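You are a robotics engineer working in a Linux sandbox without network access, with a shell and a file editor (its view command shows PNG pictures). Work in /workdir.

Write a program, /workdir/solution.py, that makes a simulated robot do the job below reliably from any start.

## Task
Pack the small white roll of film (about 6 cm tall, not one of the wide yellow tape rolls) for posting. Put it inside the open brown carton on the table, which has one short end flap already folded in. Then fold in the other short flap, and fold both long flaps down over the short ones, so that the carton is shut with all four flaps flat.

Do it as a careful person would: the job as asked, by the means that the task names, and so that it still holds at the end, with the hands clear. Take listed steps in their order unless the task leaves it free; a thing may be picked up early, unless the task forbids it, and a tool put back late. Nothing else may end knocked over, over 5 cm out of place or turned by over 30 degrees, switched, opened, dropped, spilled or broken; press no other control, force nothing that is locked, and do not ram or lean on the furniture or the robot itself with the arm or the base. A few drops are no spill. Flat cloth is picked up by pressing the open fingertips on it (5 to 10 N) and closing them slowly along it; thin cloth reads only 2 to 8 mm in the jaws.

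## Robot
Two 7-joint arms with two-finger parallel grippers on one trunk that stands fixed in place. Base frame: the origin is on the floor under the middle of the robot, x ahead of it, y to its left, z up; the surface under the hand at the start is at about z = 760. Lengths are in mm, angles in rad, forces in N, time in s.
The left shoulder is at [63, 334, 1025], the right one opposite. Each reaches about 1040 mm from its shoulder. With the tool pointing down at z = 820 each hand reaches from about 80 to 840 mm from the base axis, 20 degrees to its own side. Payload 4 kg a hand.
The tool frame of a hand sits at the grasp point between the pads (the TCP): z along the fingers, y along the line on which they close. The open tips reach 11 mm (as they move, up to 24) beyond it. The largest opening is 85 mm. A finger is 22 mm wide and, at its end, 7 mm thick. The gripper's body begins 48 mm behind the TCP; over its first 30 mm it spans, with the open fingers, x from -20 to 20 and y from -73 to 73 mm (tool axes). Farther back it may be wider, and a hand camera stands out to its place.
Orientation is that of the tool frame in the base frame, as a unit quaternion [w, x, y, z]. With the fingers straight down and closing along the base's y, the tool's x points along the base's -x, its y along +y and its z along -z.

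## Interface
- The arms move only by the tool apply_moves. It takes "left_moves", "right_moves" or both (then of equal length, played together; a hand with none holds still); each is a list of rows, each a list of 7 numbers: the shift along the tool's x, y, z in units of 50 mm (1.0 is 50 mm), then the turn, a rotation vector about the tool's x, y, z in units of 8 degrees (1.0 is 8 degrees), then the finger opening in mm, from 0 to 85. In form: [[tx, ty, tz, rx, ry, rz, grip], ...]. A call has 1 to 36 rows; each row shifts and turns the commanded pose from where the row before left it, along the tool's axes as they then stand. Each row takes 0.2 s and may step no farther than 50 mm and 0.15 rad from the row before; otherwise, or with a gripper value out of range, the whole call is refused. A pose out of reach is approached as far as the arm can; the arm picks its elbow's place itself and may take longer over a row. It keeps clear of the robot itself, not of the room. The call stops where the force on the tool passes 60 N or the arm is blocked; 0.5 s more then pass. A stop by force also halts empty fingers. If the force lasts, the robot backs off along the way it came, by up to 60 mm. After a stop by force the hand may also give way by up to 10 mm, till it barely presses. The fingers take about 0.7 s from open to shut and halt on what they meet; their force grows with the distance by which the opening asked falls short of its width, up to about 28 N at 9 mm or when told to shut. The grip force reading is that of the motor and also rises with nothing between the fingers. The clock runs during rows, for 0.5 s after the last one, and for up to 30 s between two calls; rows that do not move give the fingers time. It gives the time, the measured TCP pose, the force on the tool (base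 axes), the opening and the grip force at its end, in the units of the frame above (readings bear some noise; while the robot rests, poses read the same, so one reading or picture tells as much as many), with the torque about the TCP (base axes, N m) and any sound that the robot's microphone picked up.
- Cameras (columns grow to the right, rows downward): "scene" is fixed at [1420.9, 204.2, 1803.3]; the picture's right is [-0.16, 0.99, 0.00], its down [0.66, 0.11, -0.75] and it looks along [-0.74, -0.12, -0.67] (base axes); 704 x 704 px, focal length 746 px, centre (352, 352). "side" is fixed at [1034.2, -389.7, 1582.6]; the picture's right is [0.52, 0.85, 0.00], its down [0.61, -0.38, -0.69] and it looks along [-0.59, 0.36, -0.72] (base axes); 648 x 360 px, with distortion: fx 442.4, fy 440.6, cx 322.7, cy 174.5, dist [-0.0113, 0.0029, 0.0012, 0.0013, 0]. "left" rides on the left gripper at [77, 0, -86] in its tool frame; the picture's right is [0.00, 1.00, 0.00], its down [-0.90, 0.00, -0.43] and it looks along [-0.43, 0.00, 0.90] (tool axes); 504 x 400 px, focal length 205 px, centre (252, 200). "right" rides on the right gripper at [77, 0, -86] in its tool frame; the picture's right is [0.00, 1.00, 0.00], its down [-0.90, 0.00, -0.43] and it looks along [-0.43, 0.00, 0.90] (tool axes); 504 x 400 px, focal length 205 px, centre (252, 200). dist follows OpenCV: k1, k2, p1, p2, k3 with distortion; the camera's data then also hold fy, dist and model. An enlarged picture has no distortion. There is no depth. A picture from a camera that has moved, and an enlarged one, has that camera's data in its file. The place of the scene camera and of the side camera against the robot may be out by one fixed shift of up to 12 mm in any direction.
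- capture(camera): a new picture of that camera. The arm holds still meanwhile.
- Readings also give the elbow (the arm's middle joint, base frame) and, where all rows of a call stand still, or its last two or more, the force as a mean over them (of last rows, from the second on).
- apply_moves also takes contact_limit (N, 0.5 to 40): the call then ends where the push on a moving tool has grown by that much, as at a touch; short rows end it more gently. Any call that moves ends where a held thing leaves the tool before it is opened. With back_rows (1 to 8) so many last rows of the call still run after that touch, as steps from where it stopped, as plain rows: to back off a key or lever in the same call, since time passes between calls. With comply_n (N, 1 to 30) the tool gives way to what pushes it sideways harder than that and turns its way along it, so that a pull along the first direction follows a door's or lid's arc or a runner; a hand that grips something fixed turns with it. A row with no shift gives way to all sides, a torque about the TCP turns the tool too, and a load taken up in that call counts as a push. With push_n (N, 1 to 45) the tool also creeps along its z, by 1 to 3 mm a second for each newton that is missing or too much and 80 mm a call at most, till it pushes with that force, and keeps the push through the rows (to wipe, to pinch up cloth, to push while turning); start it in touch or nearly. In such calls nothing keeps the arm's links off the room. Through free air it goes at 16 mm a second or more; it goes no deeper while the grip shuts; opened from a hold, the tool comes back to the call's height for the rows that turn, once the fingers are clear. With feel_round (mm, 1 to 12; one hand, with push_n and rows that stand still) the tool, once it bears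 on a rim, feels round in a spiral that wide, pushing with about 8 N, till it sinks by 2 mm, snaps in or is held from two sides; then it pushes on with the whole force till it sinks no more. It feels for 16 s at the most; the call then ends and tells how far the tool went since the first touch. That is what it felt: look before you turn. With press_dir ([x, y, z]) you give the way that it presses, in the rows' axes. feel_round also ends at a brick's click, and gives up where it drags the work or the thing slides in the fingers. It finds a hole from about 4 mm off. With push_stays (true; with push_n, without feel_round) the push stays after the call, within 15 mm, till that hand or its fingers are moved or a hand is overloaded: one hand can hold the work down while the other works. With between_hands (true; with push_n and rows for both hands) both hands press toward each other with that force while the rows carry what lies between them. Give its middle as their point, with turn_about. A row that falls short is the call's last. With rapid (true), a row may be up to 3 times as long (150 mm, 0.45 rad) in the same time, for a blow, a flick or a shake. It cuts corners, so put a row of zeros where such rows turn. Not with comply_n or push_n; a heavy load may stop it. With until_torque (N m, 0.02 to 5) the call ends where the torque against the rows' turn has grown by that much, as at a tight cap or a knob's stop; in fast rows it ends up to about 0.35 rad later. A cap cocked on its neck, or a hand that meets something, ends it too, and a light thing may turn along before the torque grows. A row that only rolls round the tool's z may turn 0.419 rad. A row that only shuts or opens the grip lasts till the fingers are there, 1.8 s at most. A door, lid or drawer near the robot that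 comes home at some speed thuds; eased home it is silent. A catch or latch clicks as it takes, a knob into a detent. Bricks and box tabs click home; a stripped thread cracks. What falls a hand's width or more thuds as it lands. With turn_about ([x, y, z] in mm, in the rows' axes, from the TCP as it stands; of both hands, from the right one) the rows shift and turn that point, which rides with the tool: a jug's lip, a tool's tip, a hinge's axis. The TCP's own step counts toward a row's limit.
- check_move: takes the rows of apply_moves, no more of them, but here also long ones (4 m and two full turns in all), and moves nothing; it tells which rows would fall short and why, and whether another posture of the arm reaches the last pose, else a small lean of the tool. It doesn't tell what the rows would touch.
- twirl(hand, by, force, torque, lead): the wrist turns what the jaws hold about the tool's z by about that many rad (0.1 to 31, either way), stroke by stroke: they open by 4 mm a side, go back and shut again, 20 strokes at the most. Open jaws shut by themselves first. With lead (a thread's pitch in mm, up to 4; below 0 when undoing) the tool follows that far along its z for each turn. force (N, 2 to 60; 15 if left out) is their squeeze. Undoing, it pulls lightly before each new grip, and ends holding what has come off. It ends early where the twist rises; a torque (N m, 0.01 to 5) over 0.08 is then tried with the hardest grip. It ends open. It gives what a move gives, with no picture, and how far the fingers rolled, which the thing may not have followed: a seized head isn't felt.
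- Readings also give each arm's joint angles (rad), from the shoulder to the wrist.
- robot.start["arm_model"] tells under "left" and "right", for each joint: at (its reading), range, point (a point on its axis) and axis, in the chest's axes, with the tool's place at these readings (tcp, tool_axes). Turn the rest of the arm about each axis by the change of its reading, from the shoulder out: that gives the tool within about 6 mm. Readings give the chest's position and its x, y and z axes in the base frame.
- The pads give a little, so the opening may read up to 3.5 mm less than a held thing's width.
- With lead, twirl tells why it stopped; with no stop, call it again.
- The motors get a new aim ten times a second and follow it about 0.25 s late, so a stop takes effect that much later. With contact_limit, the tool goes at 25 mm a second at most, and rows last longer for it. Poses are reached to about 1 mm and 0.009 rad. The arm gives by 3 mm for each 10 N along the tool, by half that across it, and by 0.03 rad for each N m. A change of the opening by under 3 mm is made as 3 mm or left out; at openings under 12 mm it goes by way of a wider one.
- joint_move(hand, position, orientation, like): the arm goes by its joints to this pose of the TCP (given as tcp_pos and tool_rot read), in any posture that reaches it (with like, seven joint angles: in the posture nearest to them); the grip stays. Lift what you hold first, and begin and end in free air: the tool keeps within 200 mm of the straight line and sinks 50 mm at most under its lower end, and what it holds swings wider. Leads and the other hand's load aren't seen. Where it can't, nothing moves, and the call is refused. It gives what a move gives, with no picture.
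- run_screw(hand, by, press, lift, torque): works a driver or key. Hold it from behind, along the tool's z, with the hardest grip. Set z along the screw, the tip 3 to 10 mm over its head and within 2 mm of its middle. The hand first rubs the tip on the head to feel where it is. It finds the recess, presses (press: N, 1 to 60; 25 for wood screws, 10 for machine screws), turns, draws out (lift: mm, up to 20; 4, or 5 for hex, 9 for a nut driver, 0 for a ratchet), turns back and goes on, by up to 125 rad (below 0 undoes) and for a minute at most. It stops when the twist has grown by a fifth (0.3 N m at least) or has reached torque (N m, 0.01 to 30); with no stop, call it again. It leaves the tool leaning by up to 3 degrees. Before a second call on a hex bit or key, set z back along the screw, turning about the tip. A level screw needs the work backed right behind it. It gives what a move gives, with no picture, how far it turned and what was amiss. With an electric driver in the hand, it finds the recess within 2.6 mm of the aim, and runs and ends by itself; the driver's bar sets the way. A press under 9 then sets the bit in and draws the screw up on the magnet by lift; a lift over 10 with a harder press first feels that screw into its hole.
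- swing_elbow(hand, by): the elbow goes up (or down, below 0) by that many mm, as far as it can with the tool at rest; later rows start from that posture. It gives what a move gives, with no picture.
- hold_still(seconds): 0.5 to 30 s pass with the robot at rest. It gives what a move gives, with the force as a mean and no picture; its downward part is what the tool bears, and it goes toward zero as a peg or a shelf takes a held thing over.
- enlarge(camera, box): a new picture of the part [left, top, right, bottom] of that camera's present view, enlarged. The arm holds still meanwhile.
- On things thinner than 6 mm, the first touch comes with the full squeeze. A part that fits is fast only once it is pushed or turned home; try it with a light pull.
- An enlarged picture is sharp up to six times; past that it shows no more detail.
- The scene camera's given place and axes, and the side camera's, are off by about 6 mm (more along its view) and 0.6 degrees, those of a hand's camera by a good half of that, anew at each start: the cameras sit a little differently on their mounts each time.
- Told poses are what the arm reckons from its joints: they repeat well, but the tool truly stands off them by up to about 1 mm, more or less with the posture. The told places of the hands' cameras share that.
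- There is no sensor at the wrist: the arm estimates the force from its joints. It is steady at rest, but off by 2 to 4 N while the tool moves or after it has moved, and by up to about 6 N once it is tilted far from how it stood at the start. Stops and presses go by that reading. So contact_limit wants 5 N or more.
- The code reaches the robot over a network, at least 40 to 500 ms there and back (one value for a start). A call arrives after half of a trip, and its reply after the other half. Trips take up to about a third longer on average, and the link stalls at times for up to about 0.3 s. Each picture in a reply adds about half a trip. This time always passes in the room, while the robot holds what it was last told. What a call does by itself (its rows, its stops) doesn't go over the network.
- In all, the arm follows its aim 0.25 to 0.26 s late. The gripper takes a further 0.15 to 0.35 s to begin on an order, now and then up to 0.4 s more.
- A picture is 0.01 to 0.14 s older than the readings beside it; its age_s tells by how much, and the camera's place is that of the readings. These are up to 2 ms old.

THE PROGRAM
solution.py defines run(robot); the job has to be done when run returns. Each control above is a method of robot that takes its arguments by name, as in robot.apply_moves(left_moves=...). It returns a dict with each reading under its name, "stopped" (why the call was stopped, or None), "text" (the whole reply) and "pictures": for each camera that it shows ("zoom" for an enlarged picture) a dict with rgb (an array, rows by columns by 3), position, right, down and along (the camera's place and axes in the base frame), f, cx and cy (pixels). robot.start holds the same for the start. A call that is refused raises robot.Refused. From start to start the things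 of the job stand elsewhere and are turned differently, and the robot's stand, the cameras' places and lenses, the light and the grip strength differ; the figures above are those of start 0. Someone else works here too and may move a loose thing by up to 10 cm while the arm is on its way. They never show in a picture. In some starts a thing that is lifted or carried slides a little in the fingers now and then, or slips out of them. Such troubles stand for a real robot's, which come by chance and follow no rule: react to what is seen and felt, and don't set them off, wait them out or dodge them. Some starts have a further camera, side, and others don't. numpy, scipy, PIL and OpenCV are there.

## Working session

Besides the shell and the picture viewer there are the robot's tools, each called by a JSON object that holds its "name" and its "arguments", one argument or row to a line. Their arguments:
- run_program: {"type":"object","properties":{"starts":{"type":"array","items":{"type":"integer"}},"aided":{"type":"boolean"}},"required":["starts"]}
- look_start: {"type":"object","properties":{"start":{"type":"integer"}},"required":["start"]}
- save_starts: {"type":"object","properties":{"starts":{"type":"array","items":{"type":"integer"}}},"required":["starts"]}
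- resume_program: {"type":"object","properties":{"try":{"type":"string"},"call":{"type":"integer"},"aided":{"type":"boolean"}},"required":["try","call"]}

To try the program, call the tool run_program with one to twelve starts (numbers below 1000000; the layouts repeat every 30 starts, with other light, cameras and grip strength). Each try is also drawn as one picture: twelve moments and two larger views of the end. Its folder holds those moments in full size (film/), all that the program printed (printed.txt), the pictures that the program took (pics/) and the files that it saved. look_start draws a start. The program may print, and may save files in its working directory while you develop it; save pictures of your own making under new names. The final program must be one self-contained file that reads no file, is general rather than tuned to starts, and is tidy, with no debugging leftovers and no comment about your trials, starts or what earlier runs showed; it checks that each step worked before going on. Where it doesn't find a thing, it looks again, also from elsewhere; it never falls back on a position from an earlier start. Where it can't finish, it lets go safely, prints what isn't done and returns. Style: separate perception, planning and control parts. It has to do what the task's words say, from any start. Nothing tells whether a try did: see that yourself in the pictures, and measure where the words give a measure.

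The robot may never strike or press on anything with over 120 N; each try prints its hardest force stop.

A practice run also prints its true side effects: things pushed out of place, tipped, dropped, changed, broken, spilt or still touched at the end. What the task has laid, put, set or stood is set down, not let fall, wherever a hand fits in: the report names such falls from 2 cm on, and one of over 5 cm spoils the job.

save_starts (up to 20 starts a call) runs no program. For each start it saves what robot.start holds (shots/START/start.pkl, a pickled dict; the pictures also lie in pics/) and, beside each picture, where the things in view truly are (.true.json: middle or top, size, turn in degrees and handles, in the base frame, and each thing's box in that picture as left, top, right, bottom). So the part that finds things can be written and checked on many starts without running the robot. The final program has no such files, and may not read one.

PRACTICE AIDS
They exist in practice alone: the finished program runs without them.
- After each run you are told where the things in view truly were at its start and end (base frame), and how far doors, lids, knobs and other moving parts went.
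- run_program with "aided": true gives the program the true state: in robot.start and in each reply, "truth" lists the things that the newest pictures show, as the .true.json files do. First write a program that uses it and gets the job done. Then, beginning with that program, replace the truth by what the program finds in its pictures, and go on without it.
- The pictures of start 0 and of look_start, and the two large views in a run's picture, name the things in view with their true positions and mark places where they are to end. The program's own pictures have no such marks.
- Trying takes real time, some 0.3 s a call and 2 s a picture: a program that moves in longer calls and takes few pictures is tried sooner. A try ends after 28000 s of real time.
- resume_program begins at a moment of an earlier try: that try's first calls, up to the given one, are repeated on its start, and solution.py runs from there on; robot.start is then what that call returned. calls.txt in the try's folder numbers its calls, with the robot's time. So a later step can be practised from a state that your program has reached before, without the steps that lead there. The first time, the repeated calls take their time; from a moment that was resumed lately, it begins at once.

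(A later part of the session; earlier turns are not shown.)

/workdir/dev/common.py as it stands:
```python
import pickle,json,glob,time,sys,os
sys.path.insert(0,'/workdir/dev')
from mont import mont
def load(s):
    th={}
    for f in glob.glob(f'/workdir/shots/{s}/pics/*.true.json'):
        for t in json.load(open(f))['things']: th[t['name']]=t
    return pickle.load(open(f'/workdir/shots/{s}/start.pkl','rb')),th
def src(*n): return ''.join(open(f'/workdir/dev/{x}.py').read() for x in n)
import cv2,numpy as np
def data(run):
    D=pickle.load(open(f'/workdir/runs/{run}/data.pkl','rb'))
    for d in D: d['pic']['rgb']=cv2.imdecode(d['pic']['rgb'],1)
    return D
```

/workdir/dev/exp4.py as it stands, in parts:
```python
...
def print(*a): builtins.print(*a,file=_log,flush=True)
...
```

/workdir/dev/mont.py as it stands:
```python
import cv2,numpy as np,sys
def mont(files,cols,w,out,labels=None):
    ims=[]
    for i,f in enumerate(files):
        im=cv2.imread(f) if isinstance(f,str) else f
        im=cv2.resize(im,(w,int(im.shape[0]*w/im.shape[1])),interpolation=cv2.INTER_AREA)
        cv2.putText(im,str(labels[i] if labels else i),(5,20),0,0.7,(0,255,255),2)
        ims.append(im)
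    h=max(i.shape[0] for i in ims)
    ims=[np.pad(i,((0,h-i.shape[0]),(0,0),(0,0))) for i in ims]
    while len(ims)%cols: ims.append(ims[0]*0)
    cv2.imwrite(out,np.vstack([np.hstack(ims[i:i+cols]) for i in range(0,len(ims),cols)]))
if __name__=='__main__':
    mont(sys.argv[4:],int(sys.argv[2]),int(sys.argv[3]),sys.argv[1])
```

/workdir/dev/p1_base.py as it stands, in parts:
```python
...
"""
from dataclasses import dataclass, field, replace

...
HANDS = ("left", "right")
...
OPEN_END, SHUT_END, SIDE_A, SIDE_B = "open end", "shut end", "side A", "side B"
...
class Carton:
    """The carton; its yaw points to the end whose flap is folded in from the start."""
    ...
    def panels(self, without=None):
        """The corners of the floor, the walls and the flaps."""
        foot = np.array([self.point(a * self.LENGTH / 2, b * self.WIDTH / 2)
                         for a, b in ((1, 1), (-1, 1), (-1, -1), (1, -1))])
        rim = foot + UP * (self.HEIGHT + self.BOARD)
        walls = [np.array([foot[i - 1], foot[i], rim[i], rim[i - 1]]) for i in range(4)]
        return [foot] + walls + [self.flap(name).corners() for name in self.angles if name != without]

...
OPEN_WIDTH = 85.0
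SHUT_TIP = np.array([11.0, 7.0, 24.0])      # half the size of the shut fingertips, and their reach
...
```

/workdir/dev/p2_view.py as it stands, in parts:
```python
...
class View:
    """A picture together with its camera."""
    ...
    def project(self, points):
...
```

View /workdir/dev/a.png

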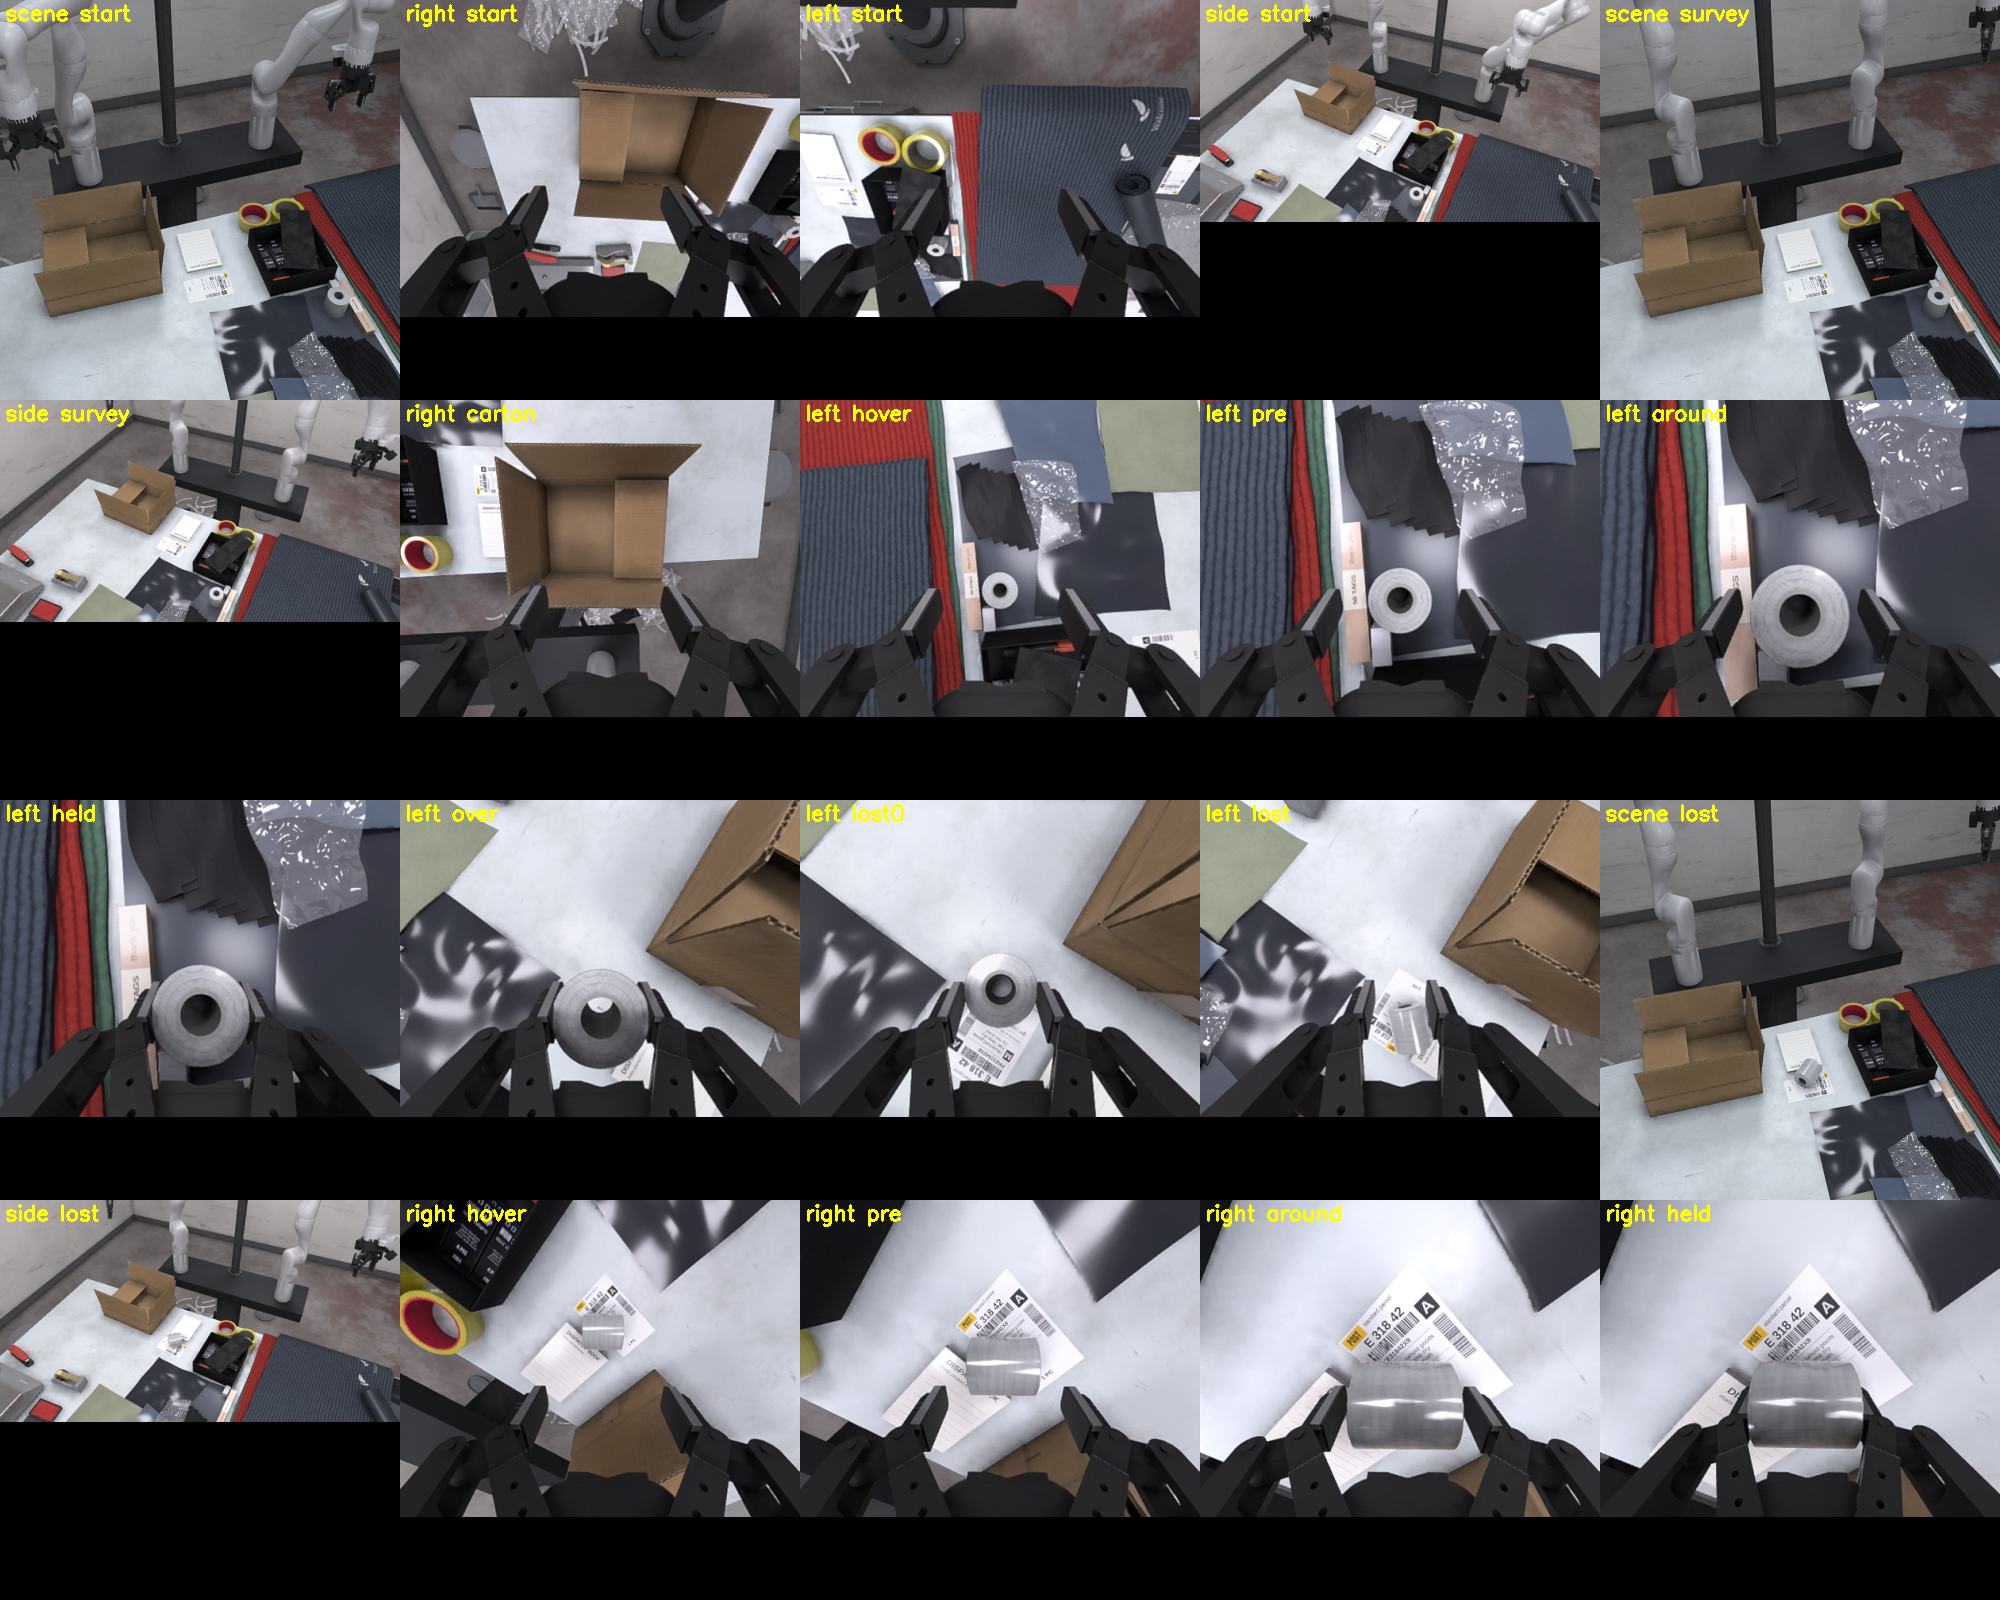

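View /workdir/dev/m_scene0.png

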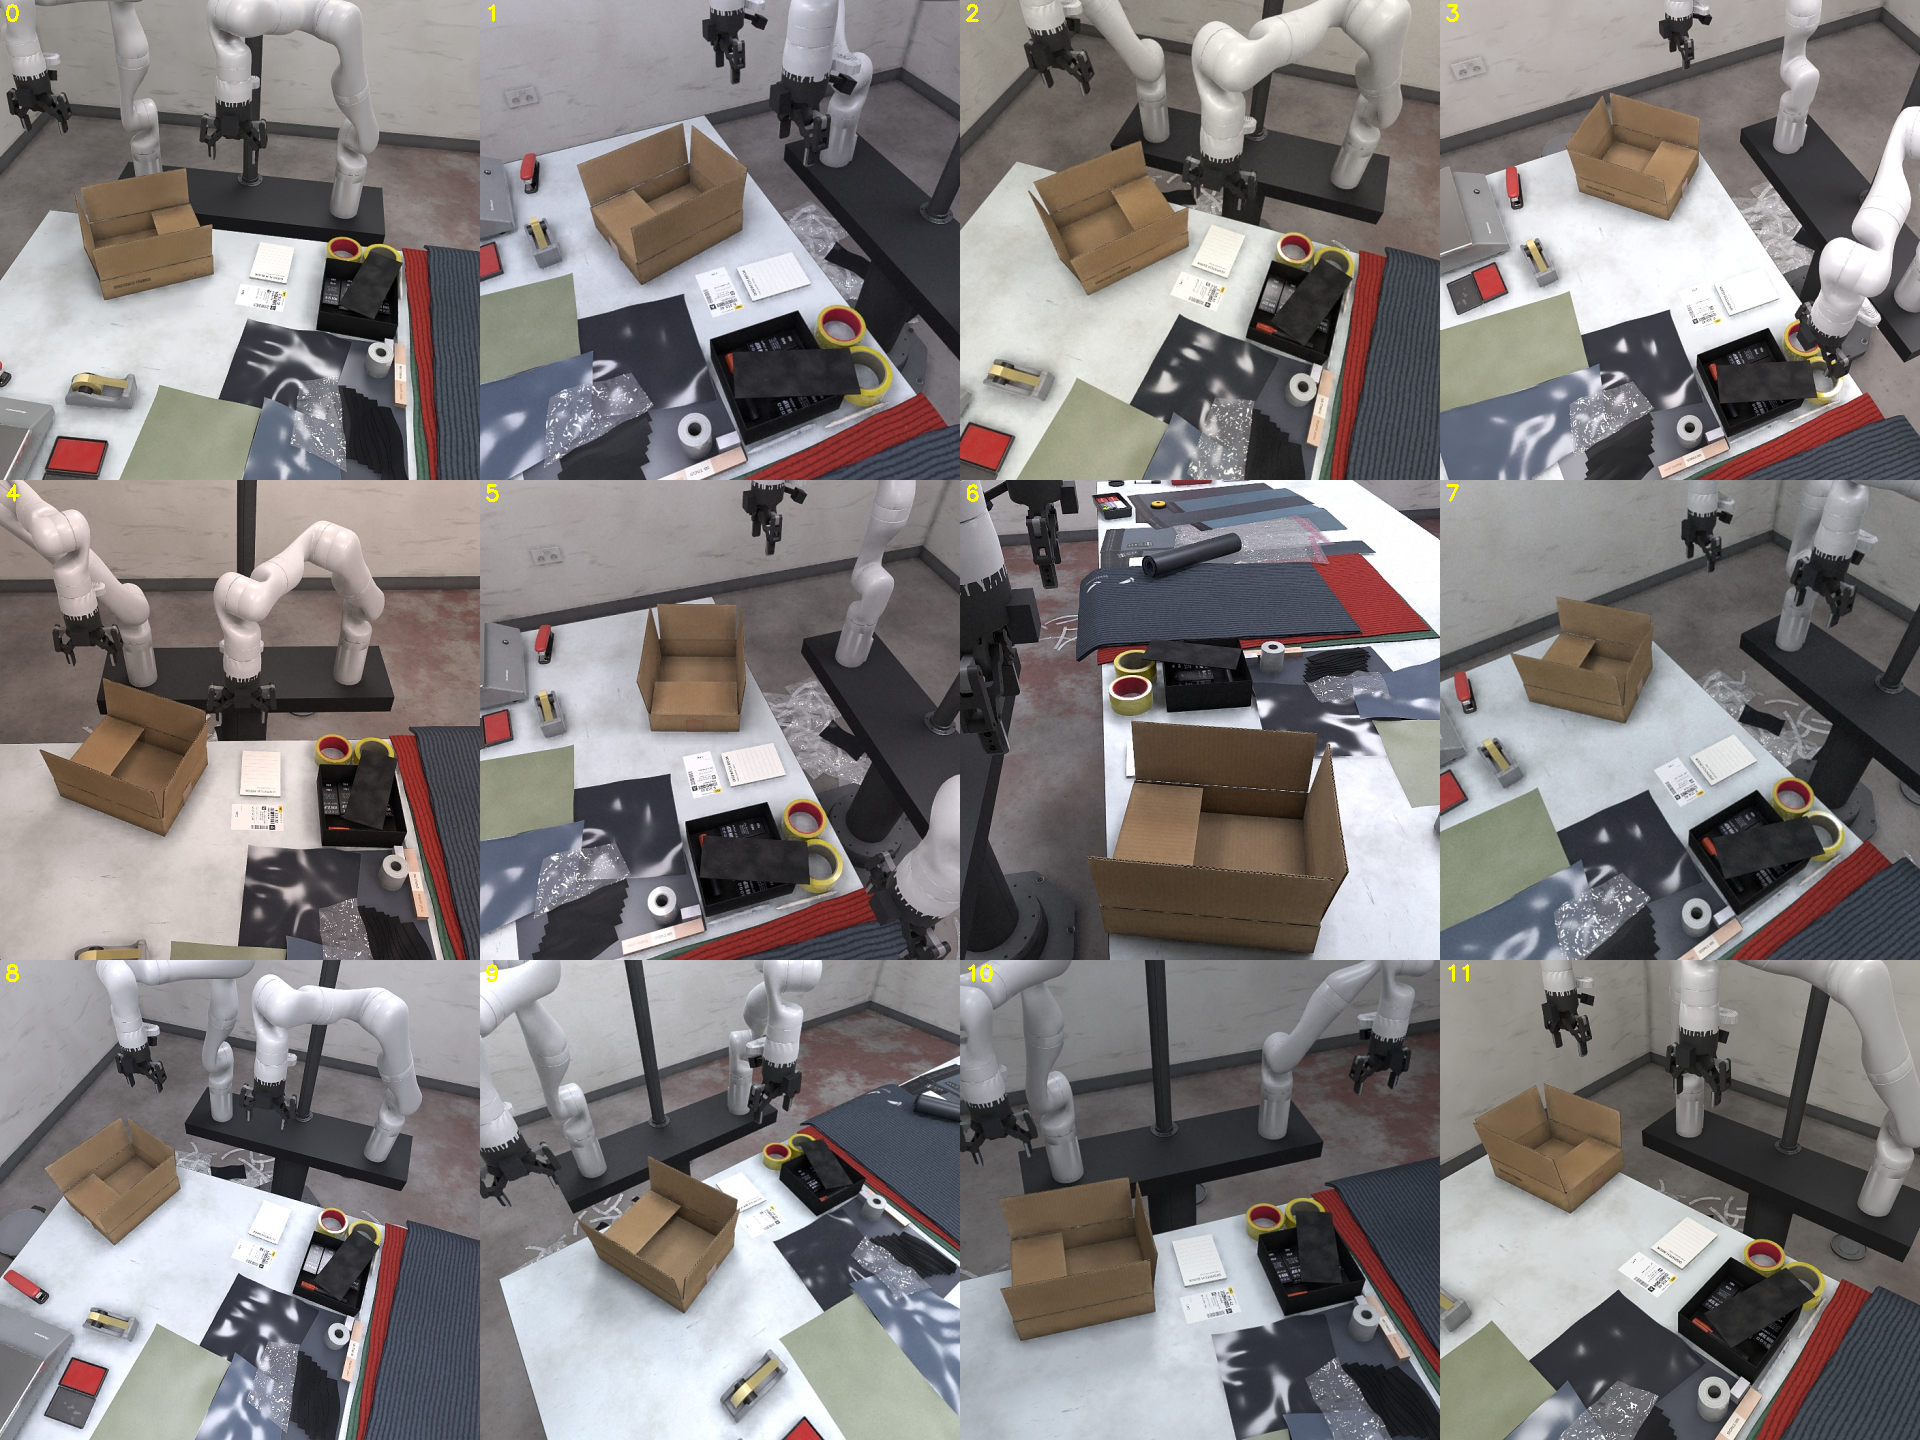

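```bash
cd /workdir/dev; cat > t2.py <<'E'
from common import *
exec(src('p1_base','p2_view'))
def true_carton(th):
    c=th['mailer carton'];ang={}
    for n,k,d in((OPEN_END,'left',7),(SIDE_A,'back',4),(SIDE_B,'front',6),(SHUT_END,'right',-90)):
        t=th.get(f'mailer carton {k} flap');ang[n]=np.radians(t['now'] if t else d)
    return Carton(*c['centre'][:2],np.radians(c['yaw']),ang)
rows=[];ims=[]
for s in range(0,40):
    st,th=load(s);K=true_carton(th)
    for cam in('scene','side','right'):
        v=View(st['pictures'][cam]);m=np.zeros(v.rgb.shape[:2],np.uint8)
        for p in K.panels(): cv2.fillConvexPoly(m,v.project(p).round().astype(np.int32),1)
        m=cv2.erode(m,np.ones((15,15)))>0
        L=np.log(cv2.GaussianBlur(v.rgb,(0,0),1).astype(np.float32)+4)
        ch=np.stack([L[...,0]-L[...,1],L[...,1]-L[...,2]],-1)
        br=v.rgb.mean(2);ne=(abs(ch).max(2)<0.15)&(br>90)&(br<245)
        w=np.median(ch[ne],0);c=ch[m&(br>40)&(ch[...,1]>0.15)]-w
        if len(c)>100: rows.append([*w,*np.percentile(c[:,0],[2,50,98]),*np.percentile(c[:,1],[2,50,98]),np.percentile(br,90),np.median(br[m])])
np.set_printoptions(precision=2,suppress=True,linewidth=150)
print(np.percentile(rows,[0,10,50,90,100],axis=0))
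E
python t2.py
```

```text
[[ -0.06  -0.08   0.13   0.16   0.19   0.2    0.25   0.29 154.67  53.  ]
 [ -0.02  -0.04   0.15   0.18   0.2    0.21   0.26   0.3  183.07  65.6 ]
 [  0.02  -0.01   0.16   0.19   0.24   0.22   0.27   0.33 209.17  86.5 ]
 [  0.06   0.04   0.18   0.22   0.27   0.24   0.3    0.37 233.67 104.7 ]
 [  0.1    0.09   0.19   0.22   0.3    0.25   0.31   0.4  249.67 116.67]]
```

```bash
cd /workdir/dev; cat > p2_view.py <<'E'

# ======================================================================================
# Perception
# ======================================================================================

def ramp(value, zero, one):
    """0 up to `zero`, rising evenly to 1 at `one`."""
    return np.clip((value - zero) / (one - zero), 0, 1)


class View:
    """A picture together with its camera, and the images derived from it."""

    def __init__(self, picture):
        self.rgb = np.ascontiguousarray(picture["rgb"], dtype=np.uint8)
        self.height, self.width = self.rgb.shape[:2]
        self.place = np.array(picture["position"], float)
        self.axes = np.column_stack([picture["right"], picture["down"], picture["along"]])
        self.focal = np.array([picture["f"], picture.get("fy", picture["f"])], float)
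        self.middle = np.array([picture["cx"], picture["cy"]], float) - 0.5
        self.distortion = picture.get("dist")

    def project(self, points):
        local = (np.asarray(points) - self.place) @ self.axes
        flat = np.clip(local[..., :2] / np.maximum(local[..., 2:], 1.0), -4, 4)
        if self.distortion is not None:
            k1, k2, p1, p2, k3 = self.distortion
            x, y = flat[..., 0], flat[..., 1]
            r2 = np.minimum(x * x + y * y, 1.5)
            gain = 1 + r2 * (k1 + r2 * (k2 + r2 * k3))
            flat = np.stack([x * gain + 2 * p1 * x * y + p2 * (r2 + 2 * x * x),
                             y * gain + 2 * p2 * x * y + p1 * (r2 + 2 * y * y)], axis=-1)
        return flat * self.focal + self.middle

    def shows(self, points, margin=0):
        pixels = self.project(points)
        return ((pixels >= margin) & (pixels < np.array([self.width, self.height]) - margin)).all(axis=-1)

    def on_level(self, pixel, z):
        """The point at height z that shows at a pixel."""
        ray = self.axes @ [*((np.asarray(pixel) - self.middle) / self.focal), 1.0]
        return self.place + ray * (z - self.place[2]) / min(ray[2], -1e-3)

    def cover(self, polygons, zoom=1.0):
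        """An image that is 1 where the convex polygons show."""
        image = np.zeros((round(self.height * zoom), round(self.width * zoom)), np.uint8)
        for polygon in polygons:
            pixels = (self.project(polygon) + 0.5) * zoom - 0.5
            cv2.fillConvexPoly(image, np.round(pixels * 16).astype(np.int32), 1, shift=4)
        return image

    @cached_property
    def colour(self):
        """Brightness (1 is the picture's white), redness and yellowness (0 is its grey) of each pixel."""
        smooth = cv2.GaussianBlur(self.rgb.astype(np.float32), (0, 0), 0.7)
        light, logs = smooth.mean(axis=2), np.log(smooth + 4)
        hue = logs[..., :2] - logs[..., 1:]
        grey = (abs(hue).max(axis=2) < 0.14) & (light > 60) & (light < 245)
        if grey.sum() > 500:
            hue = hue - np.median(hue[grey], axis=0)
        return np.dstack([light / max(np.percentile(light, 97), 150), hue]).astype(np.float32)

    @cached_property
    def brown(self):
        """Above 0 where a pixel has the colour of brown board, below where not, 0 where it is too dark to tell."""
        light, red, yellow = np.moveaxis(self.colour, 2, 0)
        fits = ramp(yellow, 0.08, 0.19) * ramp(red, 0.04, 0.12) * ramp(red - yellow, 0.14, 0.04) * ramp(yellow, 0.62, 0.46)
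        return (2 * fits - 1) * ramp(light, 0.1, 0.2)
E
sed -i 's/^from dataclasses import dataclass, field, replace/from dataclasses import dataclass, field, replace\nfrom functools import cached_property/' p1_base.py
cat >> common.py <<'E'
def true_carton(th,G):
    c=th['mailer carton'];ang={}
    for n,k,d in(('open end','left',7),('side A','back',4),('side B','front',6),('shut end','right',-90)):
        t=th.get(f'mailer carton {k} flap');ang[n]=np.radians(t['now'] if t else d)
    return G['Carton'](*c['centre'][:2],np.radians(c['yaw']),ang)
def true_roll(th,G):
    t=th['white film roll']
    return G['Roll'](np.array(t['centre']),G['UP'] if t['tilt']<30 or t['tilt']>150 else G['level'](np.radians(t['yaw']+90)))
RUNS=sorted(os.path.basename(os.path.dirname(f)) for f in glob.glob('/workdir/runs/*/data.pkl'))
E
cat > t3.py <<'E'
from common import *
exec(src('p1_base','p2_view'))
ims=[]
for run in ['006_start2','006_start9','006_start13','006_start25']:
    for d in data(run):
        if (d['cam'],d['tag']) in (('scene','survey'),('right','carton'),('right','side A'),('side','end'),('right','open end')):
            v=View(d['pic']);K=true_carton(d['truth'],globals())
            im=cv2.cvtColor((v.brown*120+128).astype(np.uint8),cv2.COLOR_GRAY2BGR)
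            for p in K.panels(): cv2.polylines(im,[v.project(p).round().astype(np.int32)],True,(0,0,255),1)
            ims.append(im)
mont(ims,5,400,'a.png')
E
python t3.py
```

```text
(no output)
```

View /workdir/dev/a.png

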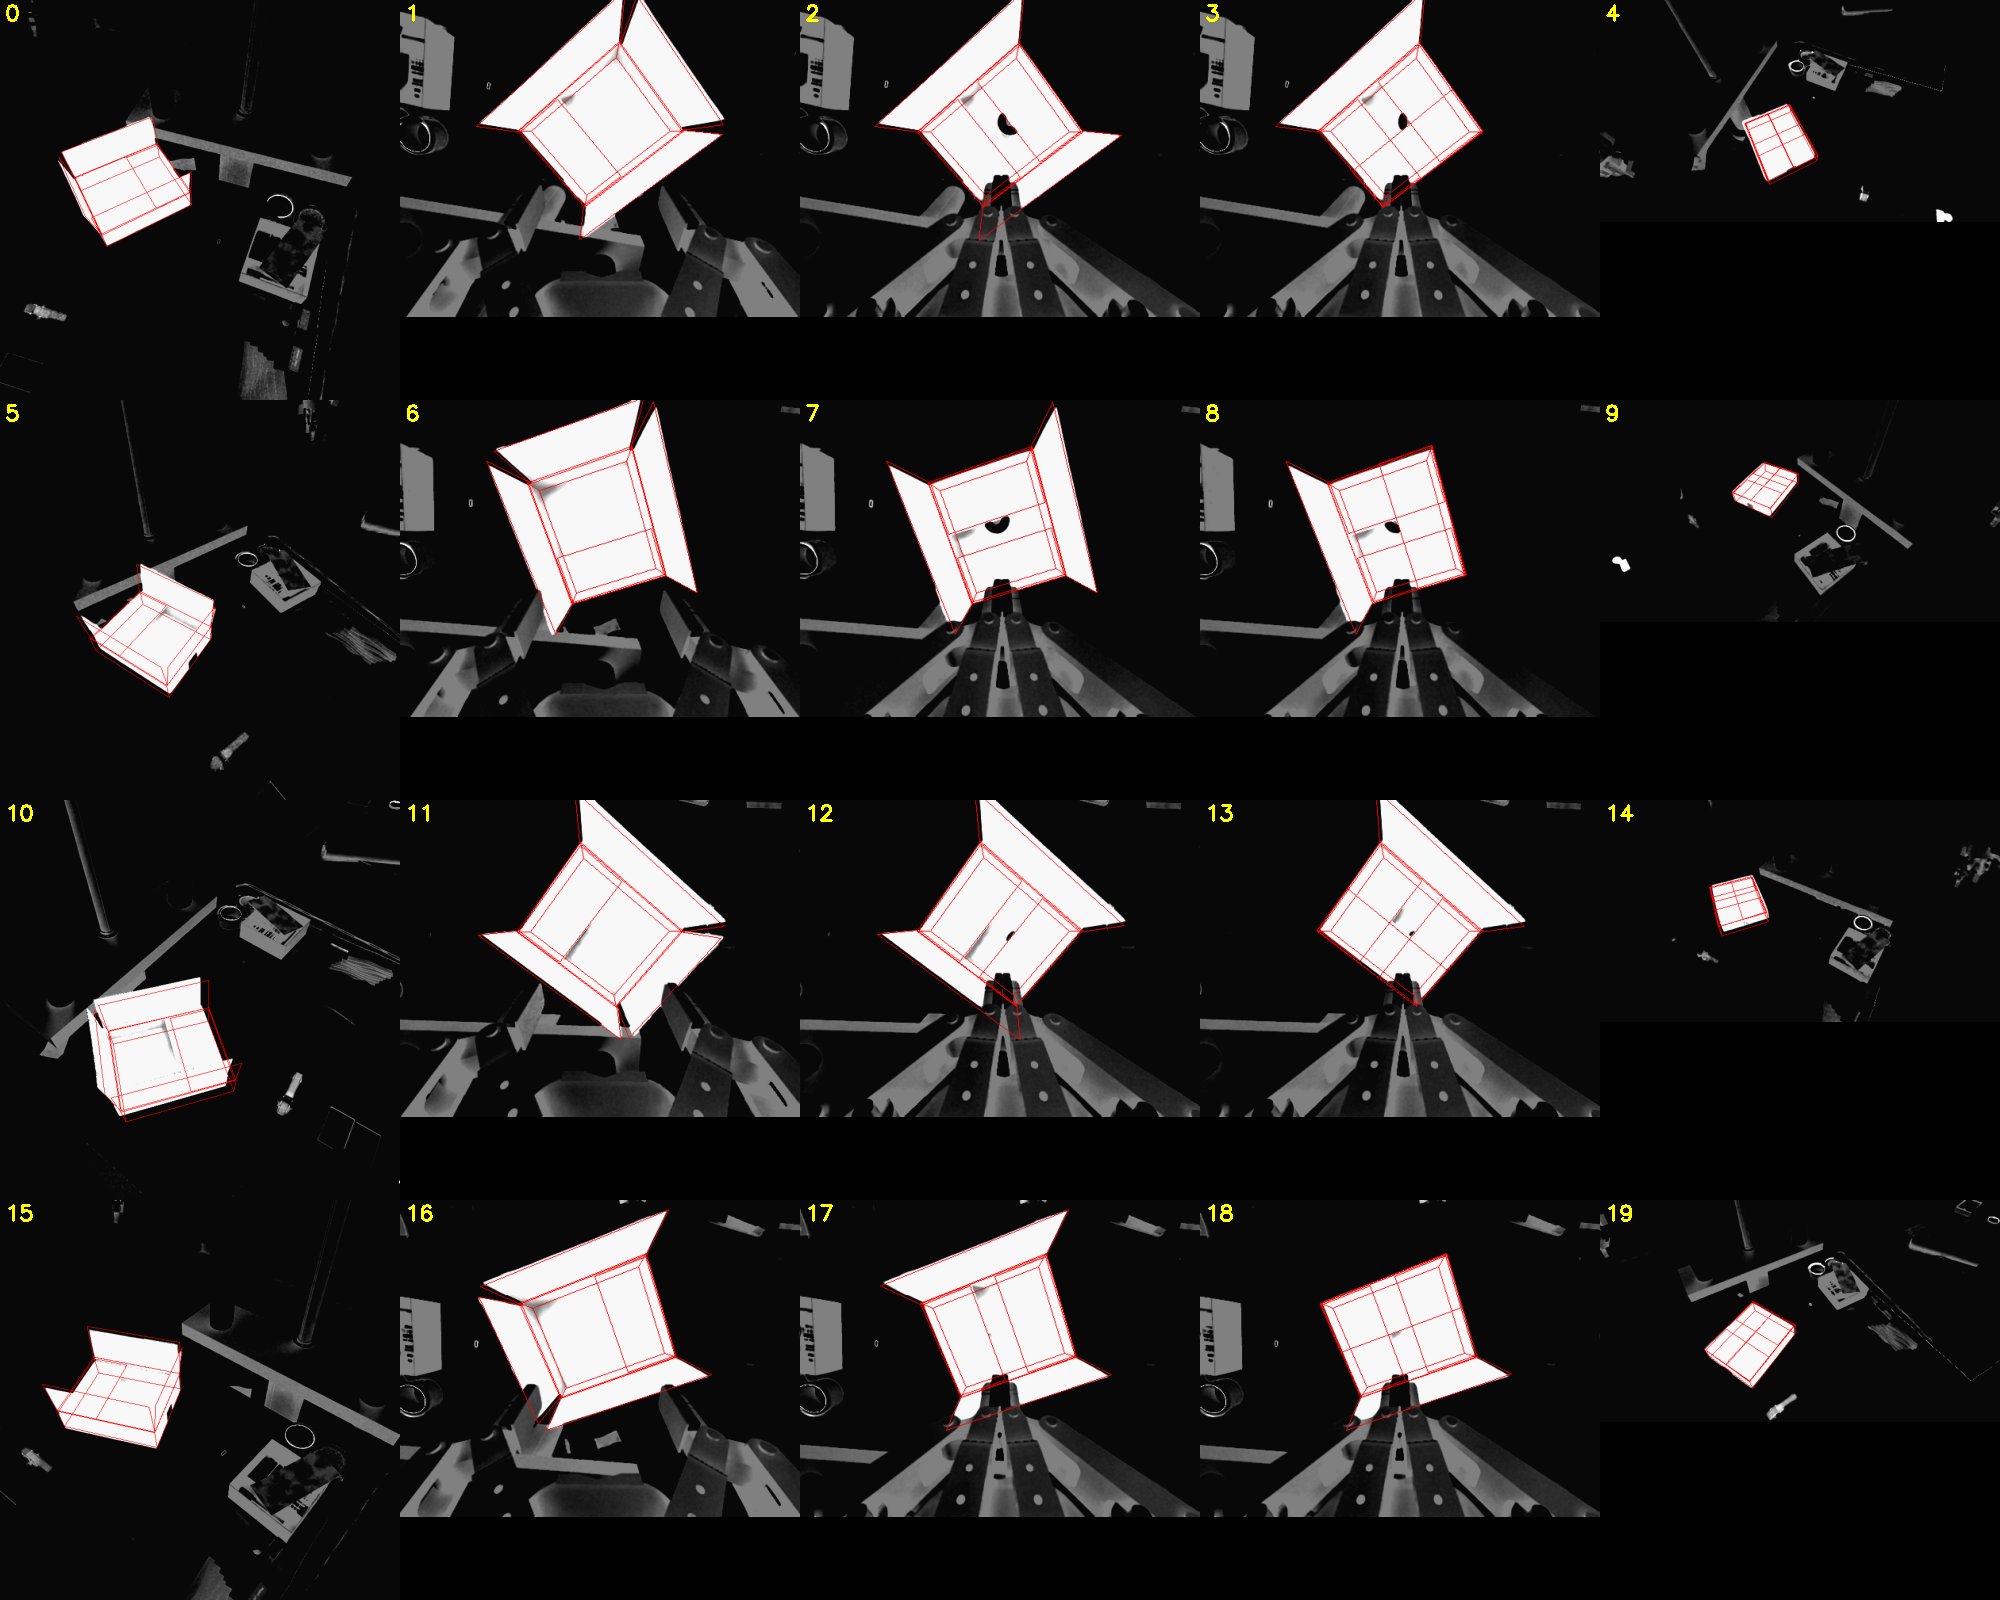

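```bash
cd /workdir/dev; cat > t4.py <<'E'
from common import *
exec(src('p1_base','p2_view'))
def finger_hulls(opening):
    reach = SHUT_TIP[2] - 13 * (opening / OPEN_WIDTH) ** 2
    gap=opening/2
    rings=[(12,gap-2,gap+9,reach+1),(14,gap-2,gap+14,reach-34),(20,gap-4,gap+33,reach-42),(22,0,75,-62),(36,0,80,-78)]
    return [np.array([[sx*x,sy*y,z] for x,a,b,z in pair for sx in(-1,1) for y in(a,b)]) for sy in(-1,1) for pair in zip(rings,rings[1:])]
G={}
for run in RUNS:
    for d in data(run):
        if d['cam'] in HANDS:
            k={'hover':85,'carton':85,'search':85,'over':57,'side A':0,'open end':0,'side B':0}.get(d['tag'])
            if k is not None: G.setdefault(k,[]).append(d['pic'])
ims=[]
for k,P in G.items():
    im=np.percentile(np.array([p['rgb'] for p in P[::max(1,len(P)//30)]]),85,axis=0).astype(np.uint8)[...,::-1].copy()
    v=View(dict(rgb=im,position=[77,0,-86],right=[0,1,0],down=[-.9026,0,-.4305],along=[-.4305,0,.9026],f=205,cx=252,cy=200))
    for h in finger_hulls(k): cv2.polylines(im,[cv2.convexHull(v.project(h).round().astype(np.int32))],True,(0,0,255),1)
    ims.append(im);print(k,len(P),{(p['f'],p['cx'],p['cy'],p['rgb'].shape) for p in P[::10]})
mont(ims,3,660,'a.png')
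print(P[0].keys())
E
python t4.py
```

```text
Traceback (most recent call last):
  File "/workdir/dev/t4.py", line 10, in <module>
    for d in data(run):
             ~~~~^^^^^
  File "/workdir/dev/common.py", line 12, in data
    D=pickle.load(open(f'/workdir/runs/{run}/data.pkl','rb'))
EOFError: Ran out of input
```

View /workdir/dev/a.png

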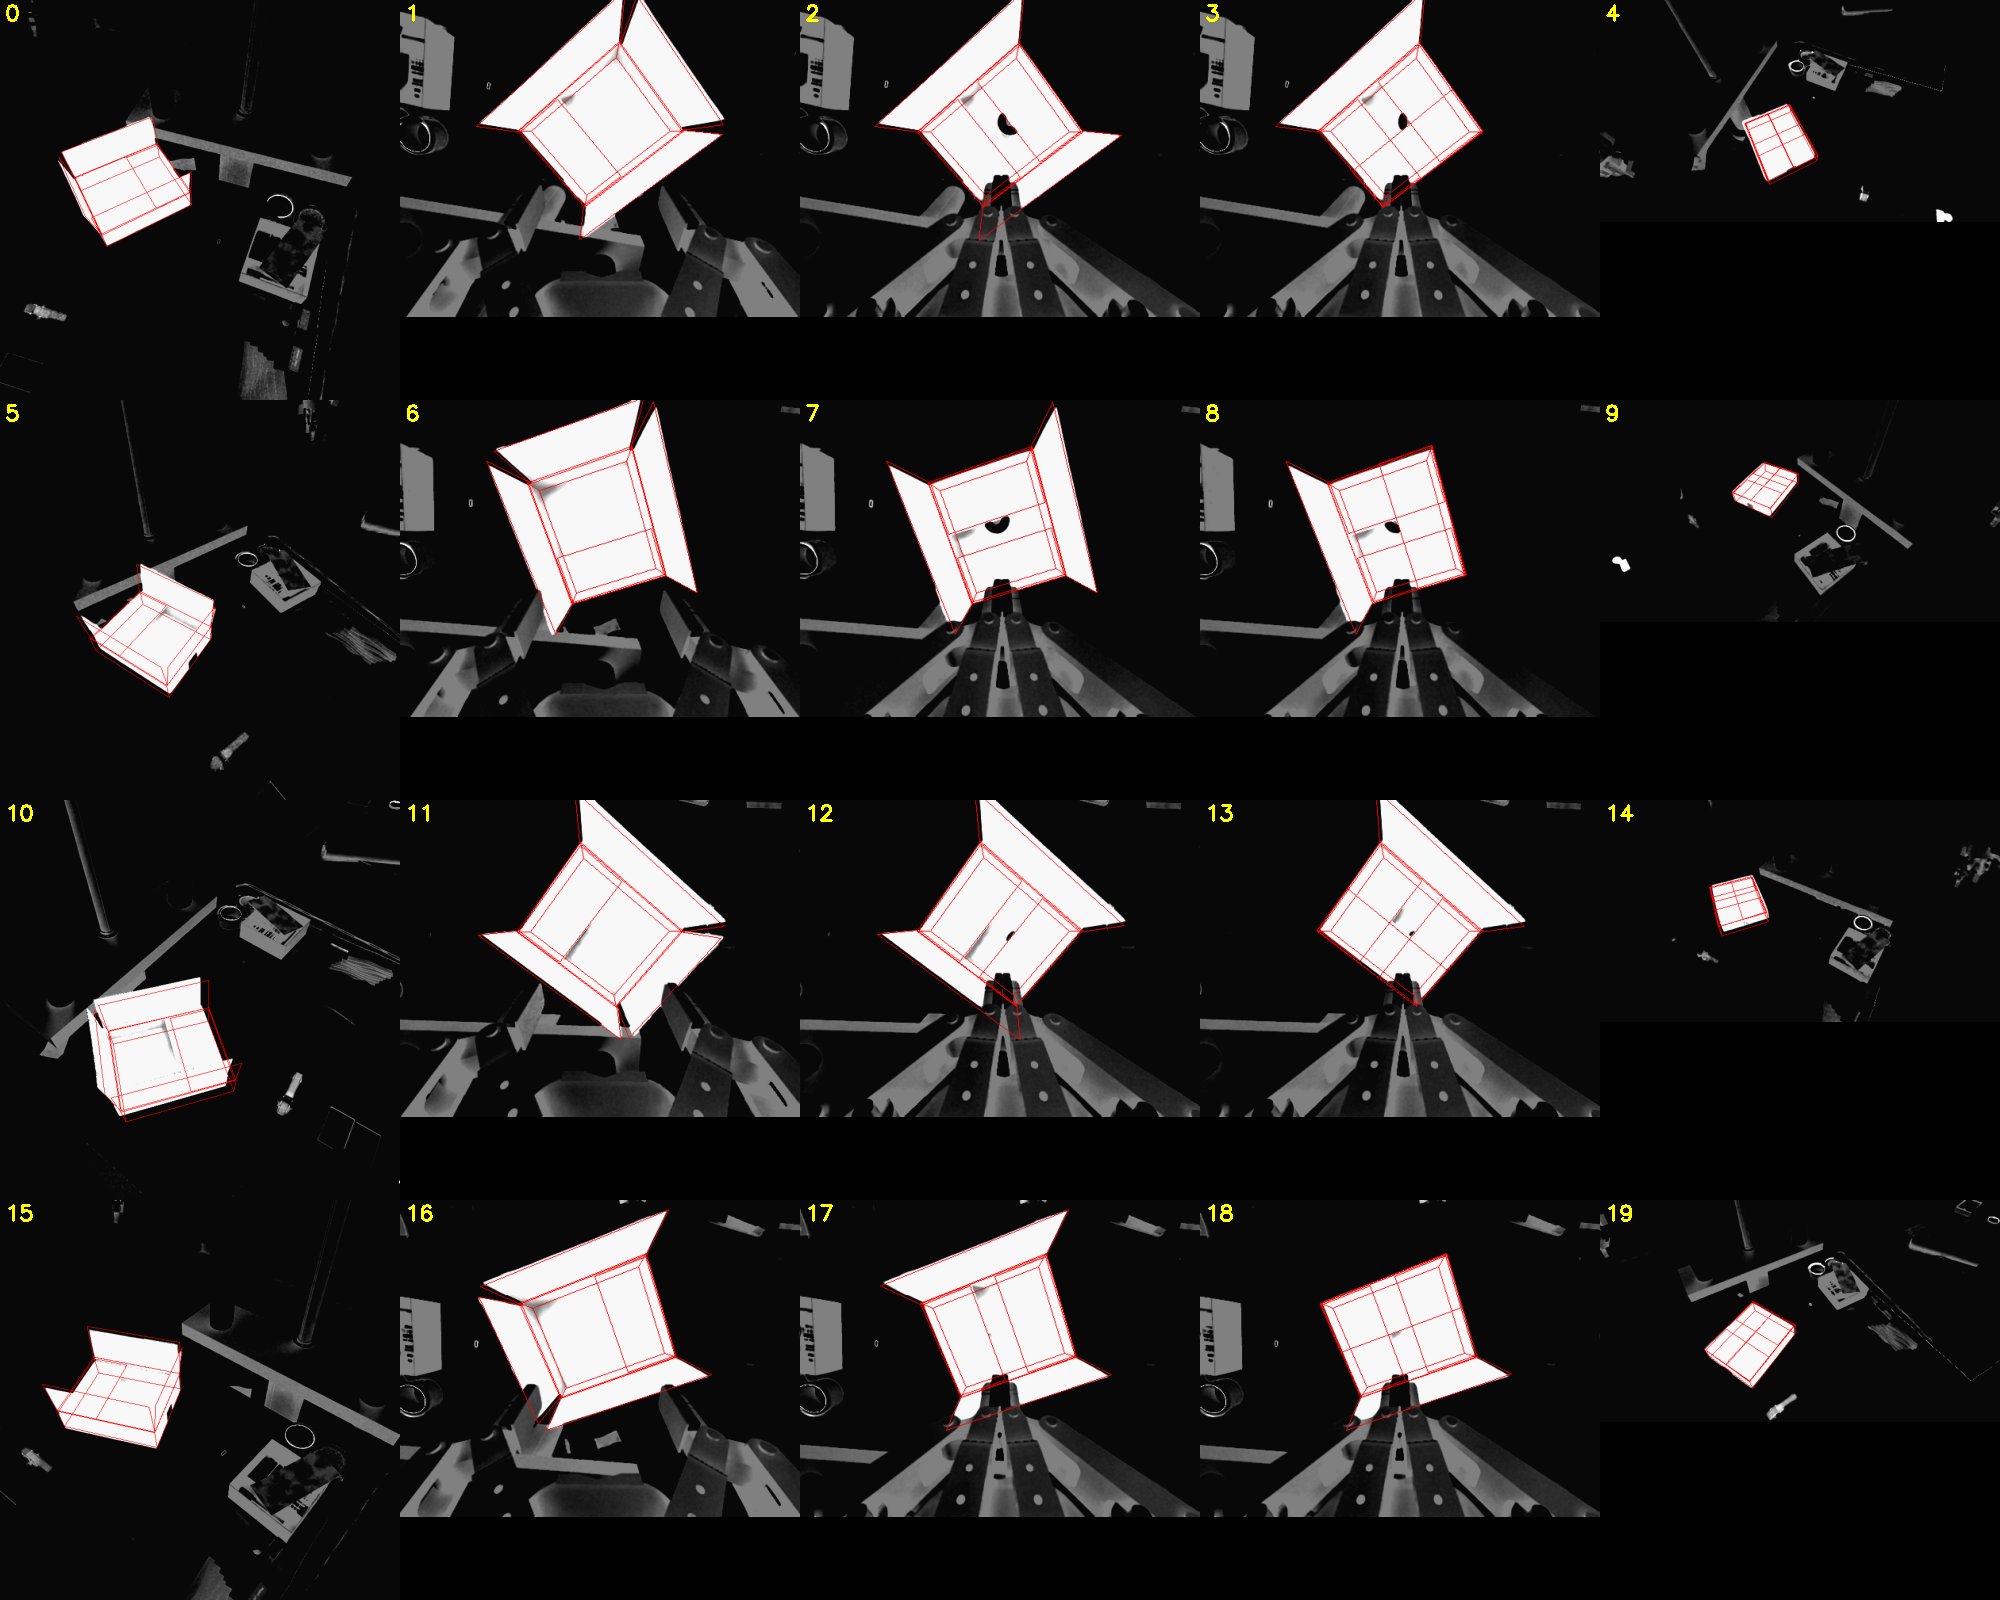

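```bash
cd /workdir/dev; ls -la /workdir/runs/*/data.pkl | awk '{print $5,$9}' | sed 's#/workdir/runs/##;s#/data.pkl##' | tr '\n' ';'; sed -i "s#for f in glob.glob('/workdir/runs/\*/data.pkl'))#for f in glob.glob('/workdir/runs/00[678]*/data.pkl') if os.path.getsize(f)>1000)#" common.py; python t4.py
```

```text
783446 005_start1;739833 005_start12;752284 005_start3;782053 005_start5;819931 005_start6;820473 005_start7;9695870 006_start10;15343014 006_start11;10464961 006_start13;9506266 006_start14;9940541 006_start15;10174129 006_start16;10240045 006_start2;10506261 006_start25;10572010 006_start28;10018120 006_start4;10166641 006_start8;10549055 006_start9;6429738 007_start17;34913584 007_start18;33849387 007_start20;35770782 007_start21;29066060 008_start17;30687386 008_start19;31638714 008_start22;32287790 008_start23;18316811 008_start24;85 176 {(204.9, 252.0, 200.0, (400, 504, 3))}
57 94 {(204.9, 252.0, 200.0, (400, 504, 3))}
0 36 {(204.9, 252.0, 200.0, (400, 504, 3))}
dict_keys(['position', 'right', 'down', 'along', 'f', 'cx', 'cy', 'age_s', 'rgb'])
```

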